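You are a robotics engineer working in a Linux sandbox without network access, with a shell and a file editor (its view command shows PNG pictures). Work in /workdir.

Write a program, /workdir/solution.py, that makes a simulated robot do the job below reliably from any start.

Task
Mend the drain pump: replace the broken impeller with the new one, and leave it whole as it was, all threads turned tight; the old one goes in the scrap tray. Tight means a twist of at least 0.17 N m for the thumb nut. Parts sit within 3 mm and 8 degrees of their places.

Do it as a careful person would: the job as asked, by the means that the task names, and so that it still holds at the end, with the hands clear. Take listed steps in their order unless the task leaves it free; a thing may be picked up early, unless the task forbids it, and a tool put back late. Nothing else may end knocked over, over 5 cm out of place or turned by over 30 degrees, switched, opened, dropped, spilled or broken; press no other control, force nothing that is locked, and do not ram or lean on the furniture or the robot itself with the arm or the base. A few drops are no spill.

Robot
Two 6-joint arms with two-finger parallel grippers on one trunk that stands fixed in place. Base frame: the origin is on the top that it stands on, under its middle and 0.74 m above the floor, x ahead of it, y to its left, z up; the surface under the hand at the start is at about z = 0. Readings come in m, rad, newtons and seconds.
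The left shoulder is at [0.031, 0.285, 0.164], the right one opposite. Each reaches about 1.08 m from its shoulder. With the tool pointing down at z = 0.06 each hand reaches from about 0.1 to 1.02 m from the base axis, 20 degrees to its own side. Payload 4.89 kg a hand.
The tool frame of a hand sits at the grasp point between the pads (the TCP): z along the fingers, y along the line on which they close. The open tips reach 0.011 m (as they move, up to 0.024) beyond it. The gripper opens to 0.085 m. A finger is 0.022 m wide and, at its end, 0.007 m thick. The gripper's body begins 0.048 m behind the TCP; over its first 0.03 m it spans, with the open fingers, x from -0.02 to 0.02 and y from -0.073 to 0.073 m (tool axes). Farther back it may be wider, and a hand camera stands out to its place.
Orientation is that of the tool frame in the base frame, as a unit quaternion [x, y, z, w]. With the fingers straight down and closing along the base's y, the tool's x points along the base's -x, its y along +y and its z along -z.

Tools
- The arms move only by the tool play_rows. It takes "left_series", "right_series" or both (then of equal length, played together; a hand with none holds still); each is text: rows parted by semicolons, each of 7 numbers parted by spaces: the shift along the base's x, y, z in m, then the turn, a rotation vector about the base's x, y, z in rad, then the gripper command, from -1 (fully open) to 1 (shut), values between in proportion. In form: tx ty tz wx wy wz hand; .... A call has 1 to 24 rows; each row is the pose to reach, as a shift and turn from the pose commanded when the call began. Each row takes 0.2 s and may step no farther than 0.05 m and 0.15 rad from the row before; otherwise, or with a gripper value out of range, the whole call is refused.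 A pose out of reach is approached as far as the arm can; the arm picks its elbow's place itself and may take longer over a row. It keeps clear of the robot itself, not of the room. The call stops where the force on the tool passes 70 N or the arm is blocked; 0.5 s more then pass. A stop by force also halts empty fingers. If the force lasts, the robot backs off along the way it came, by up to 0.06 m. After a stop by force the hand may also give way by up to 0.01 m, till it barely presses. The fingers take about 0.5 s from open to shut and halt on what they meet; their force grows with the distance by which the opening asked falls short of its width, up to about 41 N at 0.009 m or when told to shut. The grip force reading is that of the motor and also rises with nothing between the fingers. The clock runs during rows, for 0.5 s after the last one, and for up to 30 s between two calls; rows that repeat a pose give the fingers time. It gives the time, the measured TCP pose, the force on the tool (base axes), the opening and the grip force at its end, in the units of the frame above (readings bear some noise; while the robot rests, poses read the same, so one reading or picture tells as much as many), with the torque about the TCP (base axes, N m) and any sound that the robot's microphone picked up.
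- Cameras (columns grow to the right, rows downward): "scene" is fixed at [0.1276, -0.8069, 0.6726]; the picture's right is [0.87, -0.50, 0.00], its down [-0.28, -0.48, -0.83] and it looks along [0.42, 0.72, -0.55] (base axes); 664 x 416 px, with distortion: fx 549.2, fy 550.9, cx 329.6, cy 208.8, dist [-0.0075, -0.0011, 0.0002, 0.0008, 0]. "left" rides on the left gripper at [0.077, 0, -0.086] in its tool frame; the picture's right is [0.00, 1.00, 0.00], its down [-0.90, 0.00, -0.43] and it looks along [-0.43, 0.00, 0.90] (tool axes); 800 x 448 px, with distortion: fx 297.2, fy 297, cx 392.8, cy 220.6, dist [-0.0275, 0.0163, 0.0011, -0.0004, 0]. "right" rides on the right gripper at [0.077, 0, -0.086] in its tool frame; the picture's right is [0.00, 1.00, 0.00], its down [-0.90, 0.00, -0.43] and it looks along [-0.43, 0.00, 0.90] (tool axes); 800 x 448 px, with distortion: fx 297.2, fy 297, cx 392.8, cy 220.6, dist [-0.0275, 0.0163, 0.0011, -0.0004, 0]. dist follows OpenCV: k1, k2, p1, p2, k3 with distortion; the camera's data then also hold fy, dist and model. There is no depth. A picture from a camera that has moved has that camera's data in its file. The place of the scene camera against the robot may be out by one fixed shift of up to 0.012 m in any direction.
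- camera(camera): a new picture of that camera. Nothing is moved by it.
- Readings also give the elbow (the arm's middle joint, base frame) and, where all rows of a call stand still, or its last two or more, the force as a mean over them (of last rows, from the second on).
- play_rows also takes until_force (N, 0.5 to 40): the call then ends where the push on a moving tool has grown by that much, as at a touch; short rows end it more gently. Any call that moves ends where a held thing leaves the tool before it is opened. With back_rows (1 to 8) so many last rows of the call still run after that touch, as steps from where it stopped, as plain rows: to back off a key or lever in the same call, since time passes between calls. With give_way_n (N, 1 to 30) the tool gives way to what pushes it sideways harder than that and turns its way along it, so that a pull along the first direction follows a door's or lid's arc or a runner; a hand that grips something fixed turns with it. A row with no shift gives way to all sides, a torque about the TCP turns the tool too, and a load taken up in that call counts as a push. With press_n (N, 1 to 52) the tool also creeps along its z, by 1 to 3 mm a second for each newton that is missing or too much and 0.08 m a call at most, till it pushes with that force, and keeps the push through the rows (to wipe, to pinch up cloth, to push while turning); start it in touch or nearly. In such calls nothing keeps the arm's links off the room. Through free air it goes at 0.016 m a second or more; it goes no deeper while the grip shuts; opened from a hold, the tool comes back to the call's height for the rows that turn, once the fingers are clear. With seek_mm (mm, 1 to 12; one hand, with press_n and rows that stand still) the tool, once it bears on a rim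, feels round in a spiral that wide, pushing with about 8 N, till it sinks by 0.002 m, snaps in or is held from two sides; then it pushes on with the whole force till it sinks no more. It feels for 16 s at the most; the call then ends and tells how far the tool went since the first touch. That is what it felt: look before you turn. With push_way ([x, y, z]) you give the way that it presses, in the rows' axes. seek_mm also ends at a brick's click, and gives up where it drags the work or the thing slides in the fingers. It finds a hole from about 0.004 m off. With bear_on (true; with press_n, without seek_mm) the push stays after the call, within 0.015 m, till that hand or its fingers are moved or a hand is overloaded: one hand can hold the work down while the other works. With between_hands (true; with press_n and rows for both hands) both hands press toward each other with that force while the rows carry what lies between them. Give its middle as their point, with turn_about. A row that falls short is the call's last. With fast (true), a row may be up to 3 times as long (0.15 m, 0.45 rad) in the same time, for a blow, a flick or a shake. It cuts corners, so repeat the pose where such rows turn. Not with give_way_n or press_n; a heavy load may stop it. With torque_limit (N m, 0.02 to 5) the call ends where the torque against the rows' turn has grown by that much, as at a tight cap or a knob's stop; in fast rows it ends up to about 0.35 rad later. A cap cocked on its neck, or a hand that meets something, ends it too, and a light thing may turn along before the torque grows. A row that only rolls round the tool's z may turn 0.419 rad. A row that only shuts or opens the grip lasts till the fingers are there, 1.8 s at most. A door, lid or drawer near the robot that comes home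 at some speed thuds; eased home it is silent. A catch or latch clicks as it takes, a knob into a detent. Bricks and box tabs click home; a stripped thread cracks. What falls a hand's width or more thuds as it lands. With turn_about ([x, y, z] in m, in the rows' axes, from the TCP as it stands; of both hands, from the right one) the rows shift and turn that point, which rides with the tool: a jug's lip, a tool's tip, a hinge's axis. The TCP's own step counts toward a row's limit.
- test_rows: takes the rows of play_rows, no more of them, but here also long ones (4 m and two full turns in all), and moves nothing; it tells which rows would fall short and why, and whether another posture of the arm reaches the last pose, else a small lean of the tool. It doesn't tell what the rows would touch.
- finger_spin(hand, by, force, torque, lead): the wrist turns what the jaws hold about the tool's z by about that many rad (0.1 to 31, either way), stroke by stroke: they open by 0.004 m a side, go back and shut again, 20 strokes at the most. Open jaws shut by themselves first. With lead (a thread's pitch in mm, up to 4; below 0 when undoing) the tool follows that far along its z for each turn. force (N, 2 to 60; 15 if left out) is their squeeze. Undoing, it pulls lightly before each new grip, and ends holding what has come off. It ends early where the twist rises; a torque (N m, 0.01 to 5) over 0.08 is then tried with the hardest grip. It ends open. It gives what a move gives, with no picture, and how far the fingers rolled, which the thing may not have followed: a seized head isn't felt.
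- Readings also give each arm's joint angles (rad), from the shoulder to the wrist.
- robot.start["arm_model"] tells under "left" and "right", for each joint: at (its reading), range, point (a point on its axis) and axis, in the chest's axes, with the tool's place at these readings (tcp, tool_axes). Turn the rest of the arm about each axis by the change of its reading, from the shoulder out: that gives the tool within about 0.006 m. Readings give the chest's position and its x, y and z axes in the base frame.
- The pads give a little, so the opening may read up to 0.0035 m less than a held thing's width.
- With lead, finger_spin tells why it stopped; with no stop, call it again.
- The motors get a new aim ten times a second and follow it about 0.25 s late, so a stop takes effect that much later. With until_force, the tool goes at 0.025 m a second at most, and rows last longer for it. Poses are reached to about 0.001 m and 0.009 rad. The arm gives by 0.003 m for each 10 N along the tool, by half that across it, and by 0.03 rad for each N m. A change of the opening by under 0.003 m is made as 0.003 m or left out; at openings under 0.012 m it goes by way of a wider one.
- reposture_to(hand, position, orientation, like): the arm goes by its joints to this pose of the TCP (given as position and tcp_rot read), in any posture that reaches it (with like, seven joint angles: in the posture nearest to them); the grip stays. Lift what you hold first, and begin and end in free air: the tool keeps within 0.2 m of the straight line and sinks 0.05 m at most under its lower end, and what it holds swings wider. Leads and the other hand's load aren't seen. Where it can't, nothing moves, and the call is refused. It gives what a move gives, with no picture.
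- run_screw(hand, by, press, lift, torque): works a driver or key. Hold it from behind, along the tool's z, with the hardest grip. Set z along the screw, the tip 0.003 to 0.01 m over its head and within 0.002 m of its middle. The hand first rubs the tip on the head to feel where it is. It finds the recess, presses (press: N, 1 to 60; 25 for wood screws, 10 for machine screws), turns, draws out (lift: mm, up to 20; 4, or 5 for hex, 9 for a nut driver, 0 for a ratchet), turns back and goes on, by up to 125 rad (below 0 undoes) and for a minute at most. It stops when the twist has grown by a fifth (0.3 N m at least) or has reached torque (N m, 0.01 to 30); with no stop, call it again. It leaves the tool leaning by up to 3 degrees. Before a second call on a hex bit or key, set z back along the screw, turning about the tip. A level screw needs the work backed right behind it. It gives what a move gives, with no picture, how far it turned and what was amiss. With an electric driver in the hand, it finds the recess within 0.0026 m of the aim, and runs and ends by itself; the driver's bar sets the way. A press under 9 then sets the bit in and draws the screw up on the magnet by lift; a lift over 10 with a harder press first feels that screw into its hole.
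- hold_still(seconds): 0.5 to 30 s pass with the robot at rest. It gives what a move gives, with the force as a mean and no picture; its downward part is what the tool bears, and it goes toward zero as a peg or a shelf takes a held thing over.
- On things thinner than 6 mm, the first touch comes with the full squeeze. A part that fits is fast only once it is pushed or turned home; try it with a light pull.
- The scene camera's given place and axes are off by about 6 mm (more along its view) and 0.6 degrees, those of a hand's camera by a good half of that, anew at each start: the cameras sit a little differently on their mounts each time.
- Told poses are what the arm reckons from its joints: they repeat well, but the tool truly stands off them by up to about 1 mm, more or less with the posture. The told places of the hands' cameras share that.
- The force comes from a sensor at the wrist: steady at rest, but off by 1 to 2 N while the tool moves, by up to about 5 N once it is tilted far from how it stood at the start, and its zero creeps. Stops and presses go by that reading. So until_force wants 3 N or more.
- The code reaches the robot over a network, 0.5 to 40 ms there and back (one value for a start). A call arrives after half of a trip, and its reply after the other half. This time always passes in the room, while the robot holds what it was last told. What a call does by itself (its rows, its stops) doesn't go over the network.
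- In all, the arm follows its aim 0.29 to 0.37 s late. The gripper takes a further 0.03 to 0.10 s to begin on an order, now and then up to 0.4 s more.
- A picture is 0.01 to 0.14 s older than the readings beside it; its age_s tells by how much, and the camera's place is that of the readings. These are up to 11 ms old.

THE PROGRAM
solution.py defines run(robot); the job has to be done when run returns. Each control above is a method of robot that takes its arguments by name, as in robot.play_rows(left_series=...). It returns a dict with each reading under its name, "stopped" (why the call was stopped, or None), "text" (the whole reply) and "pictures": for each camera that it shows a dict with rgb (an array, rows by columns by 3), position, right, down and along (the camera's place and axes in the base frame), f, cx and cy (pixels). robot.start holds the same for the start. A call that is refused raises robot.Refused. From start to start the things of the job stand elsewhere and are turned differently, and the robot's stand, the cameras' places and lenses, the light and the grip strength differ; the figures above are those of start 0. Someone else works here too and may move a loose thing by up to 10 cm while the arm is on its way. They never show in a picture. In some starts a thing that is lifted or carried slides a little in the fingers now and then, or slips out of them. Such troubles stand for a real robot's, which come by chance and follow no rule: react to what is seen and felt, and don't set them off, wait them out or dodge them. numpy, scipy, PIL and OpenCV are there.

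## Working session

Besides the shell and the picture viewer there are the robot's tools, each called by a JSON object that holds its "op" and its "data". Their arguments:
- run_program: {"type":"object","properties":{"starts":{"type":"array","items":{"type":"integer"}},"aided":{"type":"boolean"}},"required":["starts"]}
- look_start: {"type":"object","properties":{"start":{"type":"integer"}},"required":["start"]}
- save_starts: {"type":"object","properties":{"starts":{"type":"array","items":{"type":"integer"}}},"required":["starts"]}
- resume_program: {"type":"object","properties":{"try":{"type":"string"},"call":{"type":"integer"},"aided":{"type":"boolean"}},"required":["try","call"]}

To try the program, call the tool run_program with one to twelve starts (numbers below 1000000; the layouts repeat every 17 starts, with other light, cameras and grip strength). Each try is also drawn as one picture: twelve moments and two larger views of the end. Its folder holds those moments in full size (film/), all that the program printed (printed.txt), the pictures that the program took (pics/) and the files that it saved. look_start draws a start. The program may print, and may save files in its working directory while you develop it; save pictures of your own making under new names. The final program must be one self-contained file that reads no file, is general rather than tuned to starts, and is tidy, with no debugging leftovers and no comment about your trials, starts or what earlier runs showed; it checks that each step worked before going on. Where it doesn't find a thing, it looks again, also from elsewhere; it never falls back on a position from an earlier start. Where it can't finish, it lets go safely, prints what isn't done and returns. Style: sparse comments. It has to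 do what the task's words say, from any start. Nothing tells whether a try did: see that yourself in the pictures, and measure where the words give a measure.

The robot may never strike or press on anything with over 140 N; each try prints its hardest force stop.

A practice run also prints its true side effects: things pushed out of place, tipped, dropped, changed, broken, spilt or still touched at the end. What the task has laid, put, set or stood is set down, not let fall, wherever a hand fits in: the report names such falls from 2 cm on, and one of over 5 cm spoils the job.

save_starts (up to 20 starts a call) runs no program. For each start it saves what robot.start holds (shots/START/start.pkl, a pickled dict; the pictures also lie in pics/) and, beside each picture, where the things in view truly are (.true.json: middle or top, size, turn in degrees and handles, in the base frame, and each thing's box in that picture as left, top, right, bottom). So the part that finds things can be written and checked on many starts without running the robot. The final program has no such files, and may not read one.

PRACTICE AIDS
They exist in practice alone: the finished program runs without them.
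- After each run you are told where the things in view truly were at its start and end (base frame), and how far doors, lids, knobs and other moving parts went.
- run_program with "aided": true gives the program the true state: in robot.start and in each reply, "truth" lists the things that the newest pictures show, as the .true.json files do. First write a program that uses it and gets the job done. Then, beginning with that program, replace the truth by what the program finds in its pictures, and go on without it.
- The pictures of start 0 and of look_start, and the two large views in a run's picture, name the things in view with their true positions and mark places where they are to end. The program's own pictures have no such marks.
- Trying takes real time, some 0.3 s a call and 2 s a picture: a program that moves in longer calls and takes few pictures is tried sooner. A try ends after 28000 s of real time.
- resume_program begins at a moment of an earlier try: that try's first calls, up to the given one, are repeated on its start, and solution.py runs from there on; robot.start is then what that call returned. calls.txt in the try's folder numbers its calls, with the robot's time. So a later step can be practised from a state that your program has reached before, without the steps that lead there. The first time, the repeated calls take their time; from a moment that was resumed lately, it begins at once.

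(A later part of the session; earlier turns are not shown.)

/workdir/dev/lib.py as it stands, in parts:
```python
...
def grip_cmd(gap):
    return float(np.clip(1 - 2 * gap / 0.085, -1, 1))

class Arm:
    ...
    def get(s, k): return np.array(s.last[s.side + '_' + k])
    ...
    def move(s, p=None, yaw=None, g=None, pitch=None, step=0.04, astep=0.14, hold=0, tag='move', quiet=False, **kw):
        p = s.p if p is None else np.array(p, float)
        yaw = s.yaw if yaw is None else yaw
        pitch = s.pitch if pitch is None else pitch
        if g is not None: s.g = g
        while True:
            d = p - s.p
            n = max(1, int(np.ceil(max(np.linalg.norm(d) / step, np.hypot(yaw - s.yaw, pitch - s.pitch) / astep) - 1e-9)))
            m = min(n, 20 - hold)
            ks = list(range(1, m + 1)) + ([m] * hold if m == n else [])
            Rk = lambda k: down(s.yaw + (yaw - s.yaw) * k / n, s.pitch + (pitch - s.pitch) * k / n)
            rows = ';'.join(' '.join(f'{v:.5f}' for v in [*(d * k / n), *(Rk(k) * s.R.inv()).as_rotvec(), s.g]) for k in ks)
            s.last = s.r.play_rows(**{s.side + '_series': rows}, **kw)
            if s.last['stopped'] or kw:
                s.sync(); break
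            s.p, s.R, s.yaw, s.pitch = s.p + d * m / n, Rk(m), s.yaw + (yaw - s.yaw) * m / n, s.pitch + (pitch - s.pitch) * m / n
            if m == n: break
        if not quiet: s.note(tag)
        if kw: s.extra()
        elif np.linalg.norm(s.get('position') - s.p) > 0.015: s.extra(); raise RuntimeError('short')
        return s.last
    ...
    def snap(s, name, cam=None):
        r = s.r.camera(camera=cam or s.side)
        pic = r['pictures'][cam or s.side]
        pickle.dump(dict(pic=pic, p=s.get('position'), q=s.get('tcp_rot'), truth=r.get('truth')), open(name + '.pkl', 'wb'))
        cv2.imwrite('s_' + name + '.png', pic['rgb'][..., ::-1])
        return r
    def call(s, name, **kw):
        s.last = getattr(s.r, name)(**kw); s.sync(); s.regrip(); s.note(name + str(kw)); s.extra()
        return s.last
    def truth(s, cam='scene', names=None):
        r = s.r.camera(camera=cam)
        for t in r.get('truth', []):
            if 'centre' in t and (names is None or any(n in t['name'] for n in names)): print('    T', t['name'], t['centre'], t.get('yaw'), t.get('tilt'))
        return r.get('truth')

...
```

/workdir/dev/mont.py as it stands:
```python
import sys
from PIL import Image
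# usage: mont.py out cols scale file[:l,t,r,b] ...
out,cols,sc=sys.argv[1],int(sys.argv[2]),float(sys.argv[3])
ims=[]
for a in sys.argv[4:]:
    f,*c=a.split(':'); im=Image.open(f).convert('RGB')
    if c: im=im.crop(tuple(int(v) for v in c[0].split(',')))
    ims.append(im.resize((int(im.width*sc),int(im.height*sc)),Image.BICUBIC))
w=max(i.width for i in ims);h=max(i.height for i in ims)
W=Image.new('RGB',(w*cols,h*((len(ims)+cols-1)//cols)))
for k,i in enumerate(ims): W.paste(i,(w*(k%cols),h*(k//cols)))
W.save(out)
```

{"op": "resume_program", "data": {"try": "007_start0", "call": 137, "aided": true}}

```text
start 0: the program ran to its end; ended at 542 s after 37 calls; force stops 0; side effects: drain pump impeller is still touched; picture: runs/008_start0/film.png
truly, at the start (base frame, m): pump housing middle [0.376, -0.07, 0.104], turned -90.0 degrees; clamp plate middle [0.394, -0.07, 0.111], turned -90.0 degrees; new impeller middle [0.389, 0.116, 0.022], turned -21.0 degrees; thumb nut middle [0.394, -0.014, 0.117], turned -90.0 degrees; thumb nut middle [0.394, -0.126, 0.117], turned -90.0 degrees; scrap tray top [0.434, -0.29, 0.013], turned -90.0 degrees; pump leaflet middle [0.631, -0.095, 0.133], turned -89.0 degrees; pump motor middle [0.391, -0.07, 0.066], turned -90.0 degrees; pump board middle [0.364, -0.07, 0.009], turned -90.0 degrees; scrap tray middle [0.434, -0.29, 0.022], turned -90.0 degrees
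truly, at the end (base frame, m): pump housing middle [0.282, 0.09, 0.042], turned -90.0 degrees; clamp plate middle [0.259, -0.081, 0.016], turned -90.0 degrees; new impeller middle [0.394, -0.07, 0.098], turned 0.0 degrees; thumb nut middle [0.261, -0.26, 0.017], turned 89.0 degrees; thumb nut middle [0.261, -0.2, 0.017], turned -88.0 degrees; broken impeller middle [0.433, -0.29, 0.026], turned -180.0 degrees; scrap tray top [0.434, -0.29, 0.013], turned -90.0 degrees; pump motor middle [0.391, -0.07, 0.066], turned -90.0 degrees; pump board middle [0.364, -0.07, 0.009], turned -90.0 degrees; pump leaflet middle [0.631, -0.095, 0.133], turned -89.0 degrees; scrap tray middle [0.434, -0.29, 0.022], turned -90.0 degrees
 -0.2902  0.0552] yaw=0.2 tilt=[-0.3 -0. ] F=[-0.7  0.3 -0.1] M=[-0.04 -0.08  0.  ] gap=0.0302 gf=0.0
[522.1] move: p=[ 0.4333 -0.2902  0.1898] yaw=0.2 tilt=[-0.3 -0. ] F=[-0.2  0.3  0.1] M=[-0.05 -0.01 -0.02] gap=0.0302 gf=0.1
    T new impeller [0.389, 0.116, 0.022] -21.0 0
    T broken impeller [0.433, -0.29, 0.026] -180.0 0
[524.0] move: p=[ 0.3931 -0.0696  0.1893] yaw=-0.3 tilt=[-0.3 -0.2] F=[-0.1 -0.3  0.6] M=[ 0.03 -0.01 -0.01] gap=0.0853 gf=0.0
[525.0] move: p=[ 0.394  -0.0697  0.1403] yaw=-0.3 tilt=[-0.3 -0.2] F=[0.  0.6 0.3] M=[-0.08  0.01  0.  ] gap=0.0601 gf=0.1
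[526.1] move: p=[ 0.4494 -0.0699  0.1398] yaw=-0.3 tilt=[-0.5 -0.2] F=[0.  0.6 0. ] M=[-0.11  0.01 -0.01] gap=0.0853 gf=0.1
[529.1] move: p=[ 0.3935 -0.0694  0.1502] yaw=89.8 tilt=[ 0.1 -0.4] F=[0.4 0.9 0.3] M=[-0.14  0.07 -0.01] gap=0.0853 gf=0.0
[532.2] move: p=[0.3886 0.116  0.1597] yaw=-0.3 tilt=[-0.5  0. ] F=[-0.4  0.   0.7] M=[ 0.   -0.05 -0.01] gap=0.0295 gf=0.1
[534.0] move: p=[0.3886 0.1159 0.0503] yaw=-21.6 tilt=[-0.3  0.2] F=[0.4 0.2 0.7] M=[-0.05  0.07  0.  ] gap=0.0295 gf=0.0
[535.9] move: p=[0.3886 0.1158 0.0504] yaw=-21.6 tilt=[-0.3  0.2] F=[0.4 0.  0.7] M=[0.   0.05 0.  ] gap=0.0148 gf=40.5
[537.4] move: p=[0.3886 0.1159 0.1804] yaw=-21.6 tilt=[-0.3  0.2] F=[ 0.3  0.8 -0.3] M=[-0.12  0.06 -0.01] gap=0.0148 gf=41.0
    T new impeller [0.389, 0.116, 0.152] -21.0 0
    T broken impeller [0.433, -0.29, 0.026] -180.0 0
[539.0] move: p=[ 0.3933 -0.07    0.1796] yaw=-0.2 tilt=[-0.5  0.1] F=[-0.1  0.6  0.4] M=[-0.1   0.   -0.02] gap=0.0148 gf=41.1
[539.9] move: p=[ 0.3936 -0.0697  0.1403] yaw=-0.2 tilt=[-0.3  0.1] F=[-0.5  0.3  0.8] M=[-0.05 -0.06  0.  ] gap=0.0148 gf=41.1
    T new impeller [0.394, -0.07, 0.112] 0.0 0
    T broken impeller [0.433, -0.29, 0.026] -180.0 0
    T pump motor [0.391, -0.07, 0.066] -90.0 0
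[542.3] touch: p=[ 0.3936 -0.0701  0.1262] yaw=-0.2 tilt=[-0.5  0. ] F=[-0.3 -0.1  0.4] M=[-0.07 -0.05  0.  ] gap=0.0148 gf=41.5 STOP stopped in row 9 (right hand): the force on the tool changed by as much as was asked; the 
    >> [('stopped', "stopped in row 9 (right hand): the force on the tool changed by as much as was asked; the commanded pose now lies on the row's line, as far along as the tool got"), ('stopped in row 9 (right hand)', "the force on the tool changed by as much as was asked; the commanded pose now lies on the row's line, as far along as the tool got")]
    T new impeller [0.394, -0.07, 0.098] 0.0 0
    T pump motor [0.391, -0.07, 0.066] -90.0 0
```

```bash
cd /workdir/runs/008_start0; cut -c1-150 printed.txt | head -16; tail -8 calls.txt;  python3 ../../dev/mont.py /tmp/a.png 3 2.2 s_l0.png:280,130,520,370 s_shaft.png:280,100,520,340 s_shaft2.png:280,0,520,240 s_shaft3.png:280,100,520,340 s_newover.png:280,100,520,340 s_tray.png:280,60,520,300
```

```text
[506.0] move: p=[ 0.3938 -0.0706  0.1699] yaw=89.7 tilt=[ 0.2 -0.2] F=[-0.1  0.4 -0.3] M=[-0.06 -0.01 -0.01] gap=0.0148 gf=41.1
[507.2] move: p=[ 0.3936 -0.1501  0.1901] yaw=89.8 tilt=[ 0.2 -0.2] F=[0.4 0.4 0. ] M=[-0.07  0.08 -0.02] gap=0.0148 gf=41.0
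[508.1] move: p=[ 0.3939 -0.041   0.101 ] yaw=-90.3 tilt=[ -0.2 -42.4] F=[ 0.3 -0.2 -1.6] M=[-0.16  0.02  0.04] gap=0.0641 gf=0.0 STOP stopped in row 
[509.3] move: p=[0.3933 0.0393 0.171 ] yaw=-90.2 tilt=[ -0.1 -43.2] F=[-0.2 -0.2 -2.2] M=[-0.22 -0.04  0.09] gap=0.0641 gf=0.0
[511.0] move: p=[0.3935 0.2    0.2499] yaw=-90.2 tilt=[ -0.  -43.3] F=[ 0.4 -0.1 -1.9] M=[-0.19  0.03  0.02] gap=0.0641 gf=0.1
[513.2] move: p=[0.3999 0.4997 0.3499] yaw=-90.2 tilt=[ 0.2 -0.1] F=[-0.1 -0.5 -0.4] M=[ 0.05 -0.06  0.01] gap=0.0641 gf=0.2
[516.3] move: p=[ 0.4337 -0.2905  0.1897] yaw=0.1 tilt=[ 0.1 -0.2] F=[0.3 0.7 0. ] M=[-0.11  0.06  0.  ] gap=0.0148 gf=40.9
[517.7] move: p=[ 0.4332 -0.29    0.0623] yaw=0.2 tilt=[ 0.1 -0.2] F=[-0.3  0.4  0.4] M=[-0.07 -0.02  0.  ] gap=0.0148 gf=40.8
[519.4] touch: p=[ 0.434  -0.2902  0.0552] yaw=0.2 tilt=[ 0.1 -0.2] F=[0.1 0.4 0.6] M=[-0.06  0.01  0.  ] gap=0.0148 gf=41.0 STOP stopped in row 6 (ri
    >> [('stopped', "stopped in row 6 (right hand): the force on the tool changed by as much as was asked; the commanded pose now lies on the row's li
[520.7] move: p=[ 0.4341 -0.2902  0.0552] yaw=0.2 tilt=[-0.3 -0. ] F=[-0.7  0.3 -0.1] M=[-0.04 -0.08  0.  ] gap=0.0302 gf=0.0
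[522.1] move: p=[ 0.4333 -0.2902  0.1898] yaw=0.2 tilt=[-0.3 -0. ] F=[-0.2  0.3  0.1] M=[-0.05 -0.01 -0.02] gap=0.0302 gf=0.1
    T new impeller [0.389, 0.116, 0.022] -21.0 0
    T broken impeller [0.433, -0.29, 0.026] -180.0 0
[524.0] move: p=[ 0.3931 -0.0696  0.1893] yaw=-0.3 tilt=[-0.3 -0.2] F=[-0.1 -0.3  0.6] M=[ 0.03 -0.01 -0.01] gap=0.0853 gf=0.0
[525.0] move: p=[ 0.394  -0.0697  0.1403] yaw=-0.3 tilt=[-0.3 -0.2] F=[0.  0.6 0.3] M=[-0.08  0.01  0.  ] gap=0.0601 gf=0.1
167 537.4 s camera
168 539.0 s play_rows
169 539.9 s play_rows
170 539.9 s camera
171 539.9 s camera
172 542.3 s play_rows
173 542.3 s camera
174 542.3 s camera
```

View /tmp/a.png

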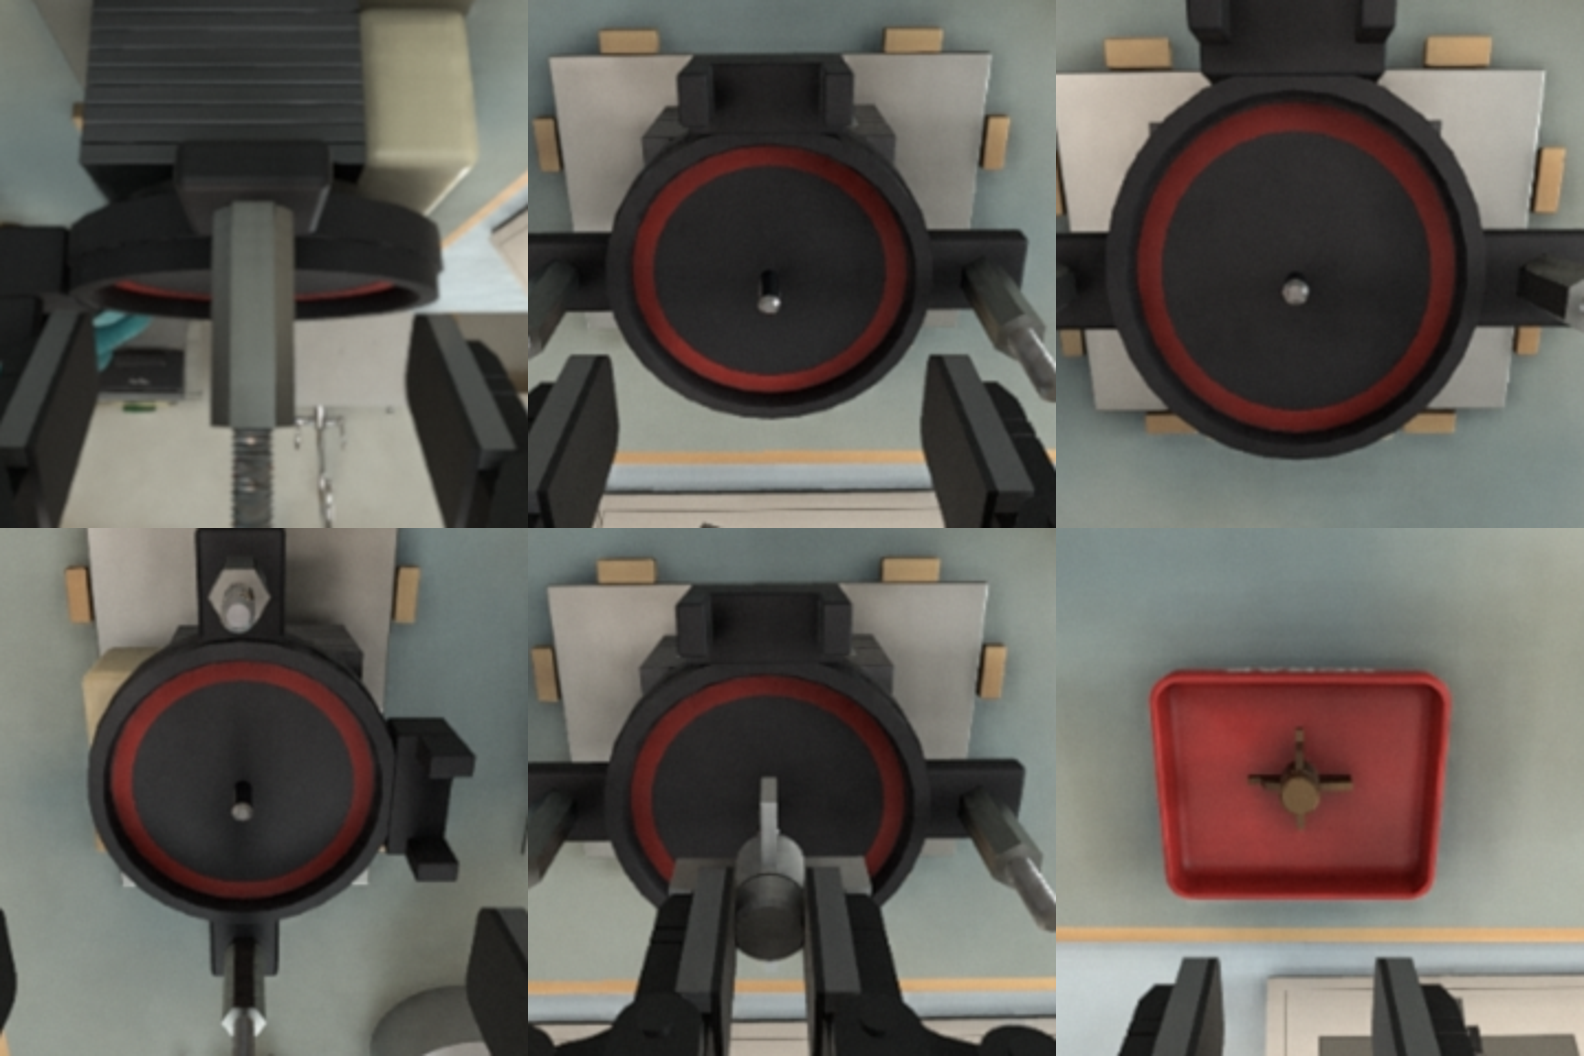

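```bash
cd /workdir && sed -n 3p runs/008_start0/printed.txt | cut -c130-; cat > dev/e7.py <<'EOF'
def run(robot):
    A = Arm(robot, 'right')
    for i in range(16):
        A.move(A.p + [0, 0, -0.0012], hold=1)
        if i % 3 == 2: A.truth('right', ['new', 'motor'])
        if A.get('ft_force')[2] > 38: break
    A.truth('right', ['new', 'motor'])
EOF
sed -i 's/> 0.015: s.extra/> 0.02: s.extra/' dev/lib.py; cat dev/lib.py dev/e7.py > solution.py
```

```text
 STOP stopped in row 1 (left hand): the held thing left the tool; the commanded pose is now the 
```

{"op": "resume_program", "data": {"try": "008_start0", "call": 174, "aided": true}}

```text
start 0: the program ran to its end; ended at 559 s after 22 calls; force stops 0; side effects: drain pump impeller is still touched; picture: runs/009_start0/film.png
truly, at the start (base frame, m): pump housing middle [0.376, -0.07, 0.104], turned -90.0 degrees; clamp plate middle [0.394, -0.07, 0.111], turned -90.0 degrees; new impeller middle [0.389, 0.116, 0.022], turned -21.0 degrees; thumb nut middle [0.394, -0.014, 0.117], turned -90.0 degrees; thumb nut middle [0.394, -0.126, 0.117], turned -90.0 degrees; scrap tray top [0.434, -0.29, 0.013], turned -90.0 degrees; pump leaflet middle [0.631, -0.095, 0.133], turned -89.0 degrees; pump motor middle [0.391, -0.07, 0.066], turned -90.0 degrees; pump board middle [0.364, -0.07, 0.009], turned -90.0 degrees; scrap tray middle [0.434, -0.29, 0.022], turned -90.0 degrees
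truly, at the end (base frame, m): pump housing middle [0.282, 0.09, 0.042], turned -90.0 degrees; clamp plate middle [0.259, -0.081, 0.016], turned -90.0 degrees; new impeller middle [0.394, -0.07, 0.086], turned 0.0 degrees; thumb nut middle [0.261, -0.26, 0.017], turned 89.0 degrees; thumb nut middle [0.261, -0.2, 0.017], turned -88.0 degrees; broken impeller middle [0.433, -0.29, 0.026], turned -180.0 degrees; scrap tray top [0.434, -0.29, 0.013], turned -90.0 degrees; pump motor middle [0.391, -0.07, 0.066], turned -90.0 degrees; pump board middle [0.364, -0.07, 0.009], turned -90.0 degrees; pump leaflet middle [0.631, -0.095, 0.133], turned -89.0 degrees; scrap tray middle [0.434, -0.29, 0.022], turned -90.0 degrees
[-1.1 -0.1  0.7] M=[-0.15 -0.03  0.  ] gap=0.0148 gf=41.1
[544.4] move: p=[ 0.3932 -0.0701  0.1245] yaw=-0.2 tilt=[0.2 0.2] F=[0.  0.2 0.8] M=[-0.1   0.03  0.  ] gap=0.0148 gf=41.0
[545.4] move: p=[ 0.3933 -0.0701  0.1233] yaw=-0.2 tilt=[0.2 0.2] F=[-0.3  0.4  0.5] M=[-0.09 -0.02  0.  ] gap=0.0148 gf=40.6
    T new impeller [0.394, -0.07, 0.095] 0.0 1
    T pump motor [0.391, -0.07, 0.066] -90.0 0
[546.5] move: p=[ 0.3933 -0.0701  0.1216] yaw=-0.2 tilt=[0.2 0.2] F=[-0.4  0.4  0.7] M=[-0.1  -0.04  0.  ] gap=0.0148 gf=40.8
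[547.5] move: p=[ 0.3933 -0.07    0.1203] yaw=-0.2 tilt=[0.2 0.2] F=[-0.5  0.8  0.7] M=[-0.12 -0.05 -0.01] gap=0.0148 gf=40.5
[548.6] move: p=[ 0.3932 -0.0701  0.1194] yaw=-0.2 tilt=[0.2 0.2] F=[0.  0.5 0.5] M=[-0.08  0.01  0.  ] gap=0.0148 gf=41.1
    T new impeller [0.394, -0.07, 0.091] 0.0 1
    T pump motor [0.391, -0.07, 0.066] -90.0 0
[549.6] move: p=[ 0.3931 -0.0701  0.1185] yaw=-0.2 tilt=[0.2 0.2] F=[-0.1  0.4  0.6] M=[-0.06  0.    0.  ] gap=0.0148 gf=40.7
[550.6] move: p=[ 0.3933 -0.0701  0.1172] yaw=-0.2 tilt=[0.2 0.2] F=[0.1 0.4 0.4] M=[-0.07  0.03 -0.01] gap=0.0148 gf=40.5
[551.7] move: p=[ 0.3935 -0.0703  0.1159] yaw=-0.2 tilt=[0.2 0.2] F=[0.3 0.7 0.3] M=[-0.1   0.05 -0.01] gap=0.0148 gf=40.4
    T new impeller [0.394, -0.07, 0.088] 0.0 1
    T pump motor [0.391, -0.07, 0.066] -90.0 0
[552.7] move: p=[ 0.3933 -0.07    0.1153] yaw=-0.2 tilt=[0.2 0.2] F=[-0.1  0.5  2.9] M=[-0.13  0.07 -0.01] gap=0.0148 gf=41.1
[553.8] move: p=[ 0.3934 -0.07    0.1152] yaw=-0.2 tilt=[0.1 0.2] F=[-0.7  0.3  5.4] M=[-0.18  0.11 -0.01] gap=0.0148 gf=40.7
[554.8] move: p=[ 0.3934 -0.0699  0.1151] yaw=-0.2 tilt=[0.1 0.2] F=[-1.3 -0.2  8.1] M=[-0.18  0.15 -0.01] gap=0.0148 gf=40.9
    T new impeller [0.394, -0.07, 0.087] 0.0 0
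    T pump motor [0.391, -0.07, 0.066] -90.0 0
[555.8] move: p=[ 0.3935 -0.0699  0.1151] yaw=-0.2 tilt=[0.1 0.2] F=[-2.2 -0.7 10.8] M=[-0.18  0.15 -0.01] gap=0.0148 gf=41.0
[556.9] move: p=[ 0.3935 -0.0699  0.115 ] yaw=-0.2 tilt=[0.1 0.2] F=[-2.6 -1.1 13.3] M=[-0.19  0.17 -0.01] gap=0.0148 gf=40.8
[557.9] move: p=[ 0.3936 -0.0699  0.1149] yaw=-0.2 tilt=[0.2 0.2] F=[-3.8 -1.9 18.3] M=[-0.19  0.2  -0.01] gap=0.0148 gf=40.9
    T new impeller [0.394, -0.07, 0.087] 0.0 0
    T pump motor [0.391, -0.07, 0.066] -90.0 0
[558.9] move: p=[ 0.3936 -0.0701  0.114 ] yaw=-0.3 tilt=[0.2 0.1] F=[-5.1 -3.  18.9] M=[-0.21  0.16 -0.03] gap=0.0148 gf=40.6
    T new impeller [0.394, -0.07, 0.086] 0.0 0
    T pump motor [0.391, -0.07, 0.066] -90.0 0
```

```bash
cd /workdir && cat > dev/e8.py <<'EOF'
def run(robot):
    A = Arm(robot, 'right')
    A.move(hold=10, press_n=40, tag='press')
    A.move(hold=2)
    A.move(A.p + [0, 0, 0.0], hold=2, press_n=1, tag='unload')
    A.move(A.p + [0, 0, 0.004], step=0.001, until_force=4, tag='tug'); A.truth('right', ['new', 'motor'])
    A.move(g=grip_cmd(0.03), hold=2)
    A.move([0.394, -0.07, 0.2]); A.snap('seated')
    A.move([0.30, 0.09, 0.2], 0, g=grip_cmd(0.055))
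    A.move([0.30, 0.09, 0.11]); A.snap('h0')
    A.move([0.30, 0.09, 0.0745], step=0.02); A.move(g=1, hold=4); A.snap('h1')
    A.move([0.30, 0.09, 0.21]); A.move([0.394, -0.07, 0.21]); A.move([0.394, -0.07, 0.16]); A.snap('h2'); A.truth('right', ['hous', 'motor'])
    A.move([0.394, -0.07, 0.128], step=0.003, until_force=6); A.truth('right', ['hous', 'motor'])
    A.move(g=grip_cmd(0.055), hold=2); A.move([0.394, -0.07, 0.2]); A.truth('right', ['hous', 'motor'])
    A.move([0.259, -0.081, 0.2], np.pi/2, g=grip_cmd(0.058))
    A.move([0.259, -0.081, 0.1]); A.snap('p0')
    A.move([0.259, -0.081, 0.034], step=0.005, until_force=5); A.move(g=1, hold=4); A.snap('p1')
    A.move([0.259, -0.081, 0.2]); A.truth('right', ['plate', 'motor'])
    A.move([0.394, -0.07, 0.2]); A.move([0.394, -0.07, 0.17]); A.snap('p2'); A.truth('right', ['plate', 'motor'])
    A.move([0.394, -0.07, 0.12], step=0.003, until_force=5); A.truth('right', ['plate', 'motor'])
    A.move(g=grip_cmd(0.065), hold=2); A.move([0.394, -0.07, 0.2]); A.truth('right', ['plate', 'hous', 'motor'])
    A.move([0.261, -0.2, 0.2], 0, g=grip_cmd(0.04))
    A.move([0.261, -0.2, 0.08]); A.snap('n0')
    A.move([0.261, -0.2, 0.0365], step=0.01); A.move(g=1, hold=4); A.snap('n1')
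    A.move([0.261, -0.2, 0.18]); A.move([0.394, -0.126, 0.18]); A.move([0.394, -0.126, 0.158]); A.snap('n2'); A.truth('right', ['nut', 'motor'])
    A.move([0.394, -0.126, 0.135], step=0.002, until_force=4); A.truth('right', ['nut', 'motor'])
EOF
cat dev/lib.py dev/e8.py > solution.py; tail -1 runs/009_start0/calls.txt
```

```text
196 559.0 s camera
```

{"op": "resume_program", "data": {"try": "009_start0", "call": 196, "aided": true}}

```text
start 0: the program ran to its end; ended at 614 s after 54 calls; force stops 0; side effects: drain pump nut1 is still touched; picture: runs/010_start0/film.png
truly, at the start (base frame, m): pump housing middle [0.376, -0.07, 0.104], turned -90.0 degrees; clamp plate middle [0.394, -0.07, 0.111], turned -90.0 degrees; new impeller middle [0.389, 0.116, 0.022], turned -21.0 degrees; thumb nut middle [0.394, -0.014, 0.117], turned -90.0 degrees; thumb nut middle [0.394, -0.126, 0.117], turned -90.0 degrees; scrap tray top [0.434, -0.29, 0.013], turned -90.0 degrees; pump leaflet middle [0.631, -0.095, 0.133], turned -89.0 degrees; pump motor middle [0.391, -0.07, 0.066], turned -90.0 degrees; pump board middle [0.364, -0.07, 0.009], turned -90.0 degrees; scrap tray middle [0.434, -0.29, 0.022], turned -90.0 degrees
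truly, at the end (base frame, m): pump housing middle [0.376, -0.07, 0.104], turned -91.0 degrees; clamp plate middle [0.394, -0.071, 0.112], turned -90.0 degrees; new impeller middle [0.394, -0.07, 0.086], turned 0.0 degrees; thumb nut middle [0.261, -0.26, 0.017], turned 89.0 degrees; thumb nut middle [0.394, -0.126, 0.123], turned -88.0 degrees; broken impeller middle [0.433, -0.29, 0.026], turned -180.0 degrees; scrap tray top [0.434, -0.29, 0.013], turned -90.0 degrees; pump motor middle [0.391, -0.07, 0.066], turned -90.0 degrees; pump board middle [0.364, -0.07, 0.009], turned -90.0 degrees; scrap tray middle [0.434, -0.29, 0.022], turned -90.0 degrees; pump leaflet middle [0.631, -0.095, 0.133], turned -89.0 degrees
the tool changed by as much as was asked; the commanded pose now lies on the row's line, as far along as the tool got"), ('stopped in row 5 (right hand)', "the force on the tool changed by as much as was asked; the commanded pose now lies on the row's line, as far along as the tool got")]
    T clamp plate [0.394, -0.07, 0.143] -90.0 0
    T pump motor [0.391, -0.07, 0.066] -90.0 0
[599.2] move: p=[ 0.3942 -0.0702  0.1622] yaw=90.2 tilt=[-0.3 -0. ] F=[-0.2  0.4  0.5] M=[-0.06 -0.02 -0.01] gap=0.0648 gf=0.1
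[600.1] move: p=[ 0.394  -0.0703  0.2002] yaw=90.2 tilt=[-0.2  0.1] F=[0.2 0.8 0.1] M=[-0.12  0.03 -0.02] gap=0.0648 gf=0.1
    T pump housing [0.377, -0.07, 0.104] -91.0 0
    T clamp plate [0.395, -0.071, 0.112] -90.0 0
    T pump motor [0.391, -0.07, 0.066] -90.0 0
[603.1] move: p=[ 0.2611 -0.1997  0.2001] yaw=-0.2 tilt=[0.3 0.1] F=[0.1 0.6 0.3] M=[-0.08  0.04 -0.01] gap=0.04 gf=0.0
[604.4] move: p=[ 0.2604 -0.1999  0.0811] yaw=-0.1 tilt=[ 0.1 -0. ] F=[0.  0.1 1. ] M=[-0.01  0.01  0.  ] gap=0.04 gf=0.1
[606.0] move: p=[ 0.261  -0.1999  0.0366] yaw=-0.1 tilt=[0.2 0.1] F=[0.1 0.3 1.1] M=[-0.04  0.03  0.  ] gap=0.04 gf=0.1
[607.8] move: p=[ 0.261  -0.1999  0.0366] yaw=-0.1 tilt=[0.2 0.1] F=[-0.1  0.   0.9] M=[0. 0. 0.] gap=0.0248 gf=40.9
[609.3] move: p=[ 0.2605 -0.2005  0.1803] yaw=-0.1 tilt=[ 0.2 -0. ] F=[-0.2  0.6  0.1] M=[-0.1  -0.02 -0.02] gap=0.0248 gf=40.9
[610.7] move: p=[ 0.3941 -0.1259  0.1805] yaw=-0.1 tilt=[ 0.1 -0. ] F=[-0.1  0.3 -0.6] M=[-0.05 -0.02 -0.01] gap=0.0248 gf=40.6
[611.6] move: p=[ 0.3936 -0.1259  0.1582] yaw=-0.1 tilt=[ 0.2 -0. ] F=[-0.1  0.4  0.6] M=[-0.06  0.    0.  ] gap=0.0248 gf=40.7
    T thumb nut [0.261, -0.26, 0.017] 89.0 0
    T thumb nut [0.394, -0.126, 0.138] -88.0 0
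    T pump motor [0.391, -0.07, 0.066] -90.0 0
[614.2] move: p=[ 0.3939 -0.1261  0.1426] yaw=-0.1 tilt=[ 0.2 -0. ] F=[0.5 0.5 1.3] M=[-0.11  0.09 -0.01] gap=0.0248 gf=41.2 STOP stopped in row 11 (right hand): the force on the tool changed by as much as was asked; the
    >> [('stopped', "stopped in row 11 (right hand): the force on the tool changed by as much as was asked; the commanded pose now lies on the row's line, as far along as the tool got"), ('stopped in row 11 (right hand)', "the force on the tool changed by as much as was asked; the commanded pose now lies on the row's line, as far along as the tool got")]
    T thumb nut [0.261, -0.26, 0.017] 89.0 0
    T thumb nut [0.394, -0.126, 0.123] -88.0 0
    T pump motor [0.391, -0.07, 0.066] -90.0 0
```

```bash
cd /workdir/runs/010_start0; grep -v ">>" printed.txt | cut -c1-150 | head -44; tail -2 calls.txt
```

```text
[561.8] press: p=[ 0.394  -0.07    0.1121] yaw=-0.3 tilt=[ 0.2 -0.3] F=[-9.  -5.6 39.7] M=[-0.17  0.18 -0.01] gap=0.0148 gf=41.0
[563.0] move: p=[ 0.3942 -0.07    0.1121] yaw=-0.3 tilt=[-0.1 -0.1] F=[-8.9 -5.8 39.8] M=[-0.2   0.21 -0.01] gap=0.0148 gf=40.9
[564.3] unload: p=[ 0.3943 -0.0701  0.1121] yaw=-0.3 tilt=[-0.2  0. ] F=[0.  0.3 1.5] M=[-0.02 -0.05  0.  ] gap=0.0148 gf=41.2
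[565.5] tug: p=[ 0.3943 -0.0701  0.1121] yaw=-0.2 tilt=[-0.3  0. ] F=[0.  0.  0.8] M=[0.   0.04 0.01] gap=0.0148 gf=40.5 STOP stopped in row 4 (right 
    T new impeller [0.394, -0.07, 0.086] 0.0 0
    T pump motor [0.391, -0.07, 0.066] -90.0 0
[566.7] move: p=[ 0.3942 -0.0701  0.1121] yaw=-0.2 tilt=[0.5 0.1] F=[-0.1 -0.2  0.8] M=[ 0.03  0.   -0.01] gap=0.0302 gf=0.1
[568.0] move: p=[ 0.3934 -0.0697  0.2003] yaw=-0.2 tilt=[0.5 0.1] F=[-0.6  0.5  0. ] M=[-0.08 -0.06 -0.02] gap=0.0302 gf=0.0
[569.6] move: p=[0.2991 0.0903 0.2001] yaw=-0.2 tilt=[ 0.5 -0.1] F=[0.1 0.2 0. ] M=[-0.02  0.02 -0.01] gap=0.0554 gf=0.0
[570.9] move: p=[0.2992 0.0893 0.1096] yaw=-0.2 tilt=[0.3 0.1] F=[-0.2  0.1  0.9] M=[-0.02 -0.02  0.  ] gap=0.0554 gf=0.2
[571.9] move: p=[0.2999 0.0897 0.0742] yaw=-0.2 tilt=[0.3 0.1] F=[0.1 0.6 0.2] M=[-0.09  0.02  0.  ] gap=0.0554 gf=0.1
[574.0] move: p=[0.2998 0.0897 0.0745] yaw=-0.2 tilt=[0.3 0.1] F=[-0.2  0.5  1. ] M=[-0.13  0.07  0.01] gap=0.032 gf=40.7
[575.4] move: p=[0.2996 0.0898 0.21  ] yaw=-0.2 tilt=[0.3 0.1] F=[-0.4  0.4 -1. ] M=[-0.06 -0.05 -0.01] gap=0.032 gf=41.1
[577.0] move: p=[ 0.3934 -0.0702  0.2099] yaw=-0.2 tilt=[0.3 0.1] F=[0.1 0.8 0. ] M=[-0.12  0.03 -0.01] gap=0.032 gf=41.1
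[578.1] move: p=[ 0.3936 -0.0699  0.1602] yaw=-0.2 tilt=[0.3 0.1] F=[0.5 0.2 0.1] M=[-0.03  0.07  0.  ] gap=0.032 gf=40.4
    T pump housing [0.376, -0.07, 0.128] -90.0 0
    T pump motor [0.391, -0.07, 0.066] -90.0 0
[580.8] move: p=[ 0.3937 -0.0698  0.1363] yaw=-0.2 tilt=[0.3 0.1] F=[0.6 0.  1.4] M=[-0.04  0.06  0.01] gap=0.032 gf=41.3 STOP stopped in row 11 (righ
    T pump housing [0.376, -0.07, 0.104] -90.0 0
    T pump motor [0.391, -0.07, 0.066] -90.0 0
[582.0] move: p=[ 0.3938 -0.0699  0.1363] yaw=-0.2 tilt=[0.  0.3] F=[0.3 0.1 0.8] M=[-0.03  0.06  0.  ] gap=0.0547 gf=0.1
[583.1] move: p=[ 0.3938 -0.0697  0.2005] yaw=-0.2 tilt=[0.  0.3] F=[ 0.  -0.1  0. ] M=[ 0.01  0.02 -0.01] gap=0.0547 gf=0.0
    T pump housing [0.376, -0.07, 0.104] -90.0 0
    T pump motor [0.391, -0.07, 0.066] -90.0 0
[586.1] move: p=[ 0.2583 -0.0811  0.2001] yaw=90.2 tilt=[0.2 0. ] F=[ 0.  -0.1  0.4] M=[ 0.01  0.01 -0.01] gap=0.0576 gf=0.0
[587.3] move: p=[ 0.2587 -0.0815  0.0999] yaw=90.2 tilt=[-0.1 -0.1] F=[0.4 0.5 0.3] M=[-0.08  0.07  0.  ] gap=0.0576 gf=0.0
[590.8] move: p=[ 0.2587 -0.0809  0.0344] yaw=90.2 tilt=[ 0.2 -0.1] F=[-1.9  0.5  1.8] M=[-0.08 -0.23  0.01] gap=0.0576 gf=0.4
[592.4] move: p=[ 0.2588 -0.081   0.0345] yaw=90.1 tilt=[-0.2  0.1] F=[-0.3 -0.1  3.5] M=[ 0.08 -0.01  0.03] gap=0.0479 gf=40.8
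[594.1] move: p=[ 0.2582 -0.0815  0.1993] yaw=90.2 tilt=[-0.4 -0.1] F=[ 0.2  0.2 -0.9] M=[-0.03  0.03 -0.02] gap=0.0479 gf=41.0
    T clamp plate [0.258, -0.082, 0.181] -90.0 0
    T pump motor [0.391, -0.07, 0.066] -90.0 0
[595.5] move: p=[ 0.3948 -0.0705  0.1998] yaw=90.2 tilt=[-0.3 -0. ] F=[-0.6  0.3 -0.3] M=[-0.06 -0.09 -0.01] gap=0.0479 gf=41.3
[596.4] move: p=[ 0.3937 -0.0703  0.1694] yaw=90.2 tilt=[-0.3 -0. ] F=[ 0.3  0.2 -0.1] M=[-0.03  0.06  0.  ] gap=0.0479 gf=40.6
    T clamp plate [0.394, -0.071, 0.151] -90.0 0
    T pump motor [0.391, -0.07, 0.066] -90.0 0
[598.0] move: p=[ 0.3941 -0.0702  0.1619] yaw=90.2 tilt=[-0.3 -0. ] F=[0.3 0.8 0.4] M=[-0.11  0.03  0.  ] gap=0.0479 gf=40.4 STOP stopped in row 5 (ri
    T clamp plate [0.394, -0.07, 0.143] -90.0 0
    T pump motor [0.391, -0.07, 0.066] -90.0 0
[599.2] move: p=[ 0.3942 -0.0702  0.1622] yaw=90.2 tilt=[-0.3 -0. ] F=[-0.2  0.4  0.5] M=[-0.06 -0.02 -0.01] gap=0.0648 gf=0.1
[600.1] move: p=[ 0.394  -0.0703  0.2002] yaw=90.2 tilt=[-0.2  0.1] F=[0.2 0.8 0.1] M=[-0.12  0.03 -0.02] gap=0.0648 gf=0.1
    T pump housing [0.377, -0.07, 0.104] -91.0 0
    T clamp plate [0.395, -0.071, 0.112] -90.0 0
    T pump motor [0.391, -0.07, 0.066] -90.0 0
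[603.1] move: p=[ 0.2611 -0.1997  0.2001] yaw=-0.2 tilt=[0.3 0.1] F=[0.1 0.6 0.3] M=[-0.08  0.04 -0.01] gap=0.04 gf=0.0
249 614.2 s play_rows
250 614.2 s camera
```

```bash
cd /workdir && cat > dev/e9.py <<'EOF'
def run(robot):
    A = Arm(robot, 'right')
    for i in range(6):
        r = A.call('finger_spin', hand='right', by=31, lead=1.0, torque=0.22)
        print(r['text'].split('chest axes')[1])
        A.truth('right', ['nut', 'motor'])
        if r['stopped']: break
    A.snap('t')
    print(A.get('joint angles'))
    A.move(g=1, hold=3)
    for i in range(8):
        A.move(yaw=A.yaw - 0.02, hold=2)
        if abs(A.get('moment')[2]) > 0.24: break
    A.truth('right', ['nut', 'motor'])
EOF
cat dev/lib.py dev/e9.py > solution.py
```

```text
(no output)
```

{"op": "resume_program", "data": {"try": "010_start0", "call": 250, "aided": true}}

```text
start 0: the program ran to its end; ended at 840 s after 17 calls; force stops 0; side effects: drain pump nut1 is still touched; picture: runs/011_start0/film.png
truly, at the start (base frame, m): pump housing middle [0.376, -0.07, 0.104], turned -90.0 degrees; clamp plate middle [0.394, -0.07, 0.111], turned -90.0 degrees; new impeller middle [0.389, 0.116, 0.022], turned -21.0 degrees; thumb nut middle [0.394, -0.014, 0.117], turned -90.0 degrees; thumb nut middle [0.394, -0.126, 0.117], turned -90.0 degrees; scrap tray top [0.434, -0.29, 0.013], turned -90.0 degrees; pump leaflet middle [0.631, -0.095, 0.133], turned -89.0 degrees; pump motor middle [0.391, -0.07, 0.066], turned -90.0 degrees; pump board middle [0.364, -0.07, 0.009], turned -90.0 degrees; scrap tray middle [0.434, -0.29, 0.022], turned -90.0 degrees
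truly, at the end (base frame, m): pump housing middle [0.375, -0.069, 0.105], turned -89.0 degrees; clamp plate middle [0.394, -0.07, 0.115], turned -90.0 degrees; new impeller middle [0.394, -0.07, 0.086], turned 0.0 degrees; thumb nut middle [0.261, -0.26, 0.017], turned 89.0 degrees; thumb nut middle [0.394, -0.126, 0.115], turned 0.0 degrees; broken impeller middle [0.433, -0.29, 0.026], turned -180.0 degrees; scrap tray top [0.434, -0.29, 0.013], turned -90.0 degrees; pump motor middle [0.391, -0.07, 0.066], turned -90.0 degrees; pump board middle [0.364, -0.07, 0.009], turned -90.0 degrees; scrap tray middle [0.434, -0.29, 0.022], turned -90.0 degrees; pump leaflet middle [0.631, -0.095, 0.133], turned -89.0 degrees
or [0.391, -0.07, 0.066] -90.0 0
[738.9] finger_spin{'hand': 'right', 'by': 31, 'lead': 1.0, 'torque': 0.22}: p=[ 0.3939 -0.1264  0.137 ] yaw=-130.5 tilt=[-1.1 -0.1] F=[0.  0.9 0.8] M=[-0.12  0.01 -0.02] gap=0.0374 gf=0.0
    >> [('stopped', None), ('fingers rolled', 15.708), ('strokes', 6)]
: [[1.0, 0.0, 0.0], [0.0, 1.0, 0.0], [0.0, 0.0, 1.0]]
fingers rolled: 15.708
strokes: 6
    T thumb nut [0.261, -0.26, 0.017] 89.0 0
    T thumb nut [0.394, -0.127, 0.118] 145.0 0
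    T pump motor [0.391, -0.071, 0.066] -90.0 0
[828.7] finger_spin{'hand': 'right', 'by': 31, 'lead': 1.0, 'torque': 0.22}: p=[ 0.394  -0.126   0.1385] yaw=-40.0 tilt=[ 0.1 -0. ] F=[-0.5  1.1  0.6] M=[-0.14 -0.06 -0.02] gap=0.0853 gf=0.0 STOP the twist at the wrist rose to the torque asked for
    >> [('stopped', 'the twist at the wrist rose to the torque asked for'), ('fingers rolled', 14.748), ('strokes', 7)]
: [[1.0, 0.0, 0.0], [0.0, 1.0, 0.0], [0.0, 0.0, 1.0]]
fingers rolled: 14.748
strokes: 7
stopped: the twist at the wrist rose to the torque asked for
    T thumb nut [0.261, -0.26, 0.017] 89.0 0
    T thumb nut [0.394, -0.126, 0.115] 8.0 0
    T pump motor [0.391, -0.07, 0.066] -90.0 0
[ 0.417 -0.019  0.     2.15   2.133  1.573  1.115]
[830.2] move: p=[ 0.3939 -0.1261  0.1388] yaw=-40.0 tilt=[ 0.1 -0. ] F=[-0.4  0.4  1.5] M=[-0.11  0.06  0.01] gap=0.0245 gf=40.9
[831.4] move: p=[ 0.3939 -0.1261  0.1388] yaw=-40.9 tilt=[ 0.1 -0. ] F=[0.2 0.4 1.1] M=[-0.07  0.04  0.07] gap=0.0245 gf=40.6
[832.6] move: p=[ 0.3939 -0.1261  0.1388] yaw=-41.9 tilt=[ 0.1 -0. ] F=[0.2 0.3 0.6] M=[-0.05  0.03  0.06] gap=0.0245 gf=41.0
[833.9] move: p=[ 0.3939 -0.1261  0.1388] yaw=-43.2 tilt=[ 0.1 -0. ] F=[0.3 0.4 0.5] M=[-0.07  0.05  0.06] gap=0.0245 gf=39.9
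[835.1] move: p=[ 0.3939 -0.1261  0.1388] yaw=-44.0 tilt=[-0.  -0.1] F=[0.6 0.2 0.2] M=[-0.03  0.1   0.06] gap=0.0245 gf=41.1
[836.4] move: p=[ 0.3939 -0.1261  0.1388] yaw=-45.5 tilt=[ 0.1 -0.2] F=[0.6 0.6 0.8] M=[-0.12  0.11  0.07] gap=0.0245 gf=40.6
[837.6] move: p=[ 0.394  -0.1261  0.1388] yaw=-46.4 tilt=[-0.1 -0.2] F=[0.7 0.8 0.5] M=[-0.12  0.12  0.08] gap=0.0245 gf=41.0
[838.8] move: p=[ 0.394  -0.1261  0.1388] yaw=-48.0 tilt=[-0.2 -0.2] F=[1.1 0.4 0.6] M=[-0.09  0.19  0.05] gap=0.0245 gf=40.4
[840.0] move: p=[ 0.394  -0.1261  0.1388] yaw=-48.9 tilt=[-0.2 -0.1] F=[1.1 0.4 1.2] M=[-0.16  0.23  0.06] gap=0.0245 gf=40.9
    T thumb nut [0.261, -0.26, 0.017] 89.0 0
    T thumb nut [0.394, -0.126, 0.115] 0.0 0
    T pump motor [0.391, -0.07, 0.066] -90.0 0
```

```bash
cd /workdir/runs/011_start0; cat printed.txt | cut -c1-250 | head -24; tail -2 calls.txt
```

```text
[677.1] finger_spin{'hand': 'right', 'by': 31, 'lead': 1.0, 'torque': 0.22}: p=[ 0.3931 -0.1265  0.1401] yaw=-129.9 tilt=[-0.2 -0.7] F=[ 0.   0.3 -0.4] M=[-0.04  0.02 -0.01] gap=0.0374 gf=0.0
    >> [('stopped', None), ('fingers rolled', 17.977), ('strokes', 7)]
: [[1.0, 0.0, 0.0], [0.0, 1.0, 0.0], [0.0, 0.0, 1.0]]
fingers rolled: 17.977
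strokes: 7
    T thumb nut [0.261, -0.26, 0.017] 89.0 0
    T thumb nut [0.394, -0.126, 0.12] -36.0 0
    T pump motor [0.391, -0.07, 0.066] -90.0 0
[738.9] finger_spin{'hand': 'right', 'by': 31, 'lead': 1.0, 'torque': 0.22}: p=[ 0.3939 -0.1264  0.137 ] yaw=-130.5 tilt=[-1.1 -0.1] F=[0.  0.9 0.8] M=[-0.12  0.01 -0.02] gap=0.0374 gf=0.0
    >> [('stopped', None), ('fingers rolled', 15.708), ('strokes', 6)]
: [[1.0, 0.0, 0.0], [0.0, 1.0, 0.0], [0.0, 0.0, 1.0]]
fingers rolled: 15.708
strokes: 6
    T thumb nut [0.261, -0.26, 0.017] 89.0 0
    T thumb nut [0.394, -0.127, 0.118] 145.0 0
    T pump motor [0.391, -0.071, 0.066] -90.0 0
[828.7] finger_spin{'hand': 'right', 'by': 31, 'lead': 1.0, 'torque': 0.22}: p=[ 0.394  -0.126   0.1385] yaw=-40.0 tilt=[ 0.1 -0. ] F=[-0.5  1.1  0.6] M=[-0.14 -0.06 -0.02] gap=0.0853 gf=0.0 STOP the twist at the wrist rose to the torque asked for
    >> [('stopped', 'the twist at the wrist rose to the torque asked for'), ('fingers rolled', 14.748), ('strokes', 7)]
: [[1.0, 0.0, 0.0], [0.0, 1.0, 0.0], [0.0, 0.0, 1.0]]
fingers rolled: 14.748
strokes: 7
stopped: the twist at the wrist rose to the torque asked for
    T thumb nut [0.261, -0.26, 0.017] 89.0 0
    T thumb nut [0.394, -0.126, 0.115] 8.0 0
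266 840.0 s play_rows
267 840.0 s camera
```

```bash
cd /workdir/runs/011_start0; ls film; python3 ../../dev/mont.py /tmp/a.png 2 2 s_t.png:200,60,700,380 film/11*.png:130,130,430,350
```

```text
00_559s.png
01_559s.png
02_591s.png
03_591s.png
04_677s.png
05_677s.png
06_739s.png
07_739s.png
08_829s.png
09_829s.png
10_840s.png
11_840s.pngTraceback (most recent call last):
  File "/workdir/runs/011_start0/../../dev/mont.py", line 7, in <module>
    f,*c=a.split(':'); im=Image.open(f).convert('RGB')
                          ~~~~~~~~~~^^^
    fp = builtins.open(filename, "rb")
FileNotFoundError: [Errno 2] No such file or directory: 'film/11*.png'
```

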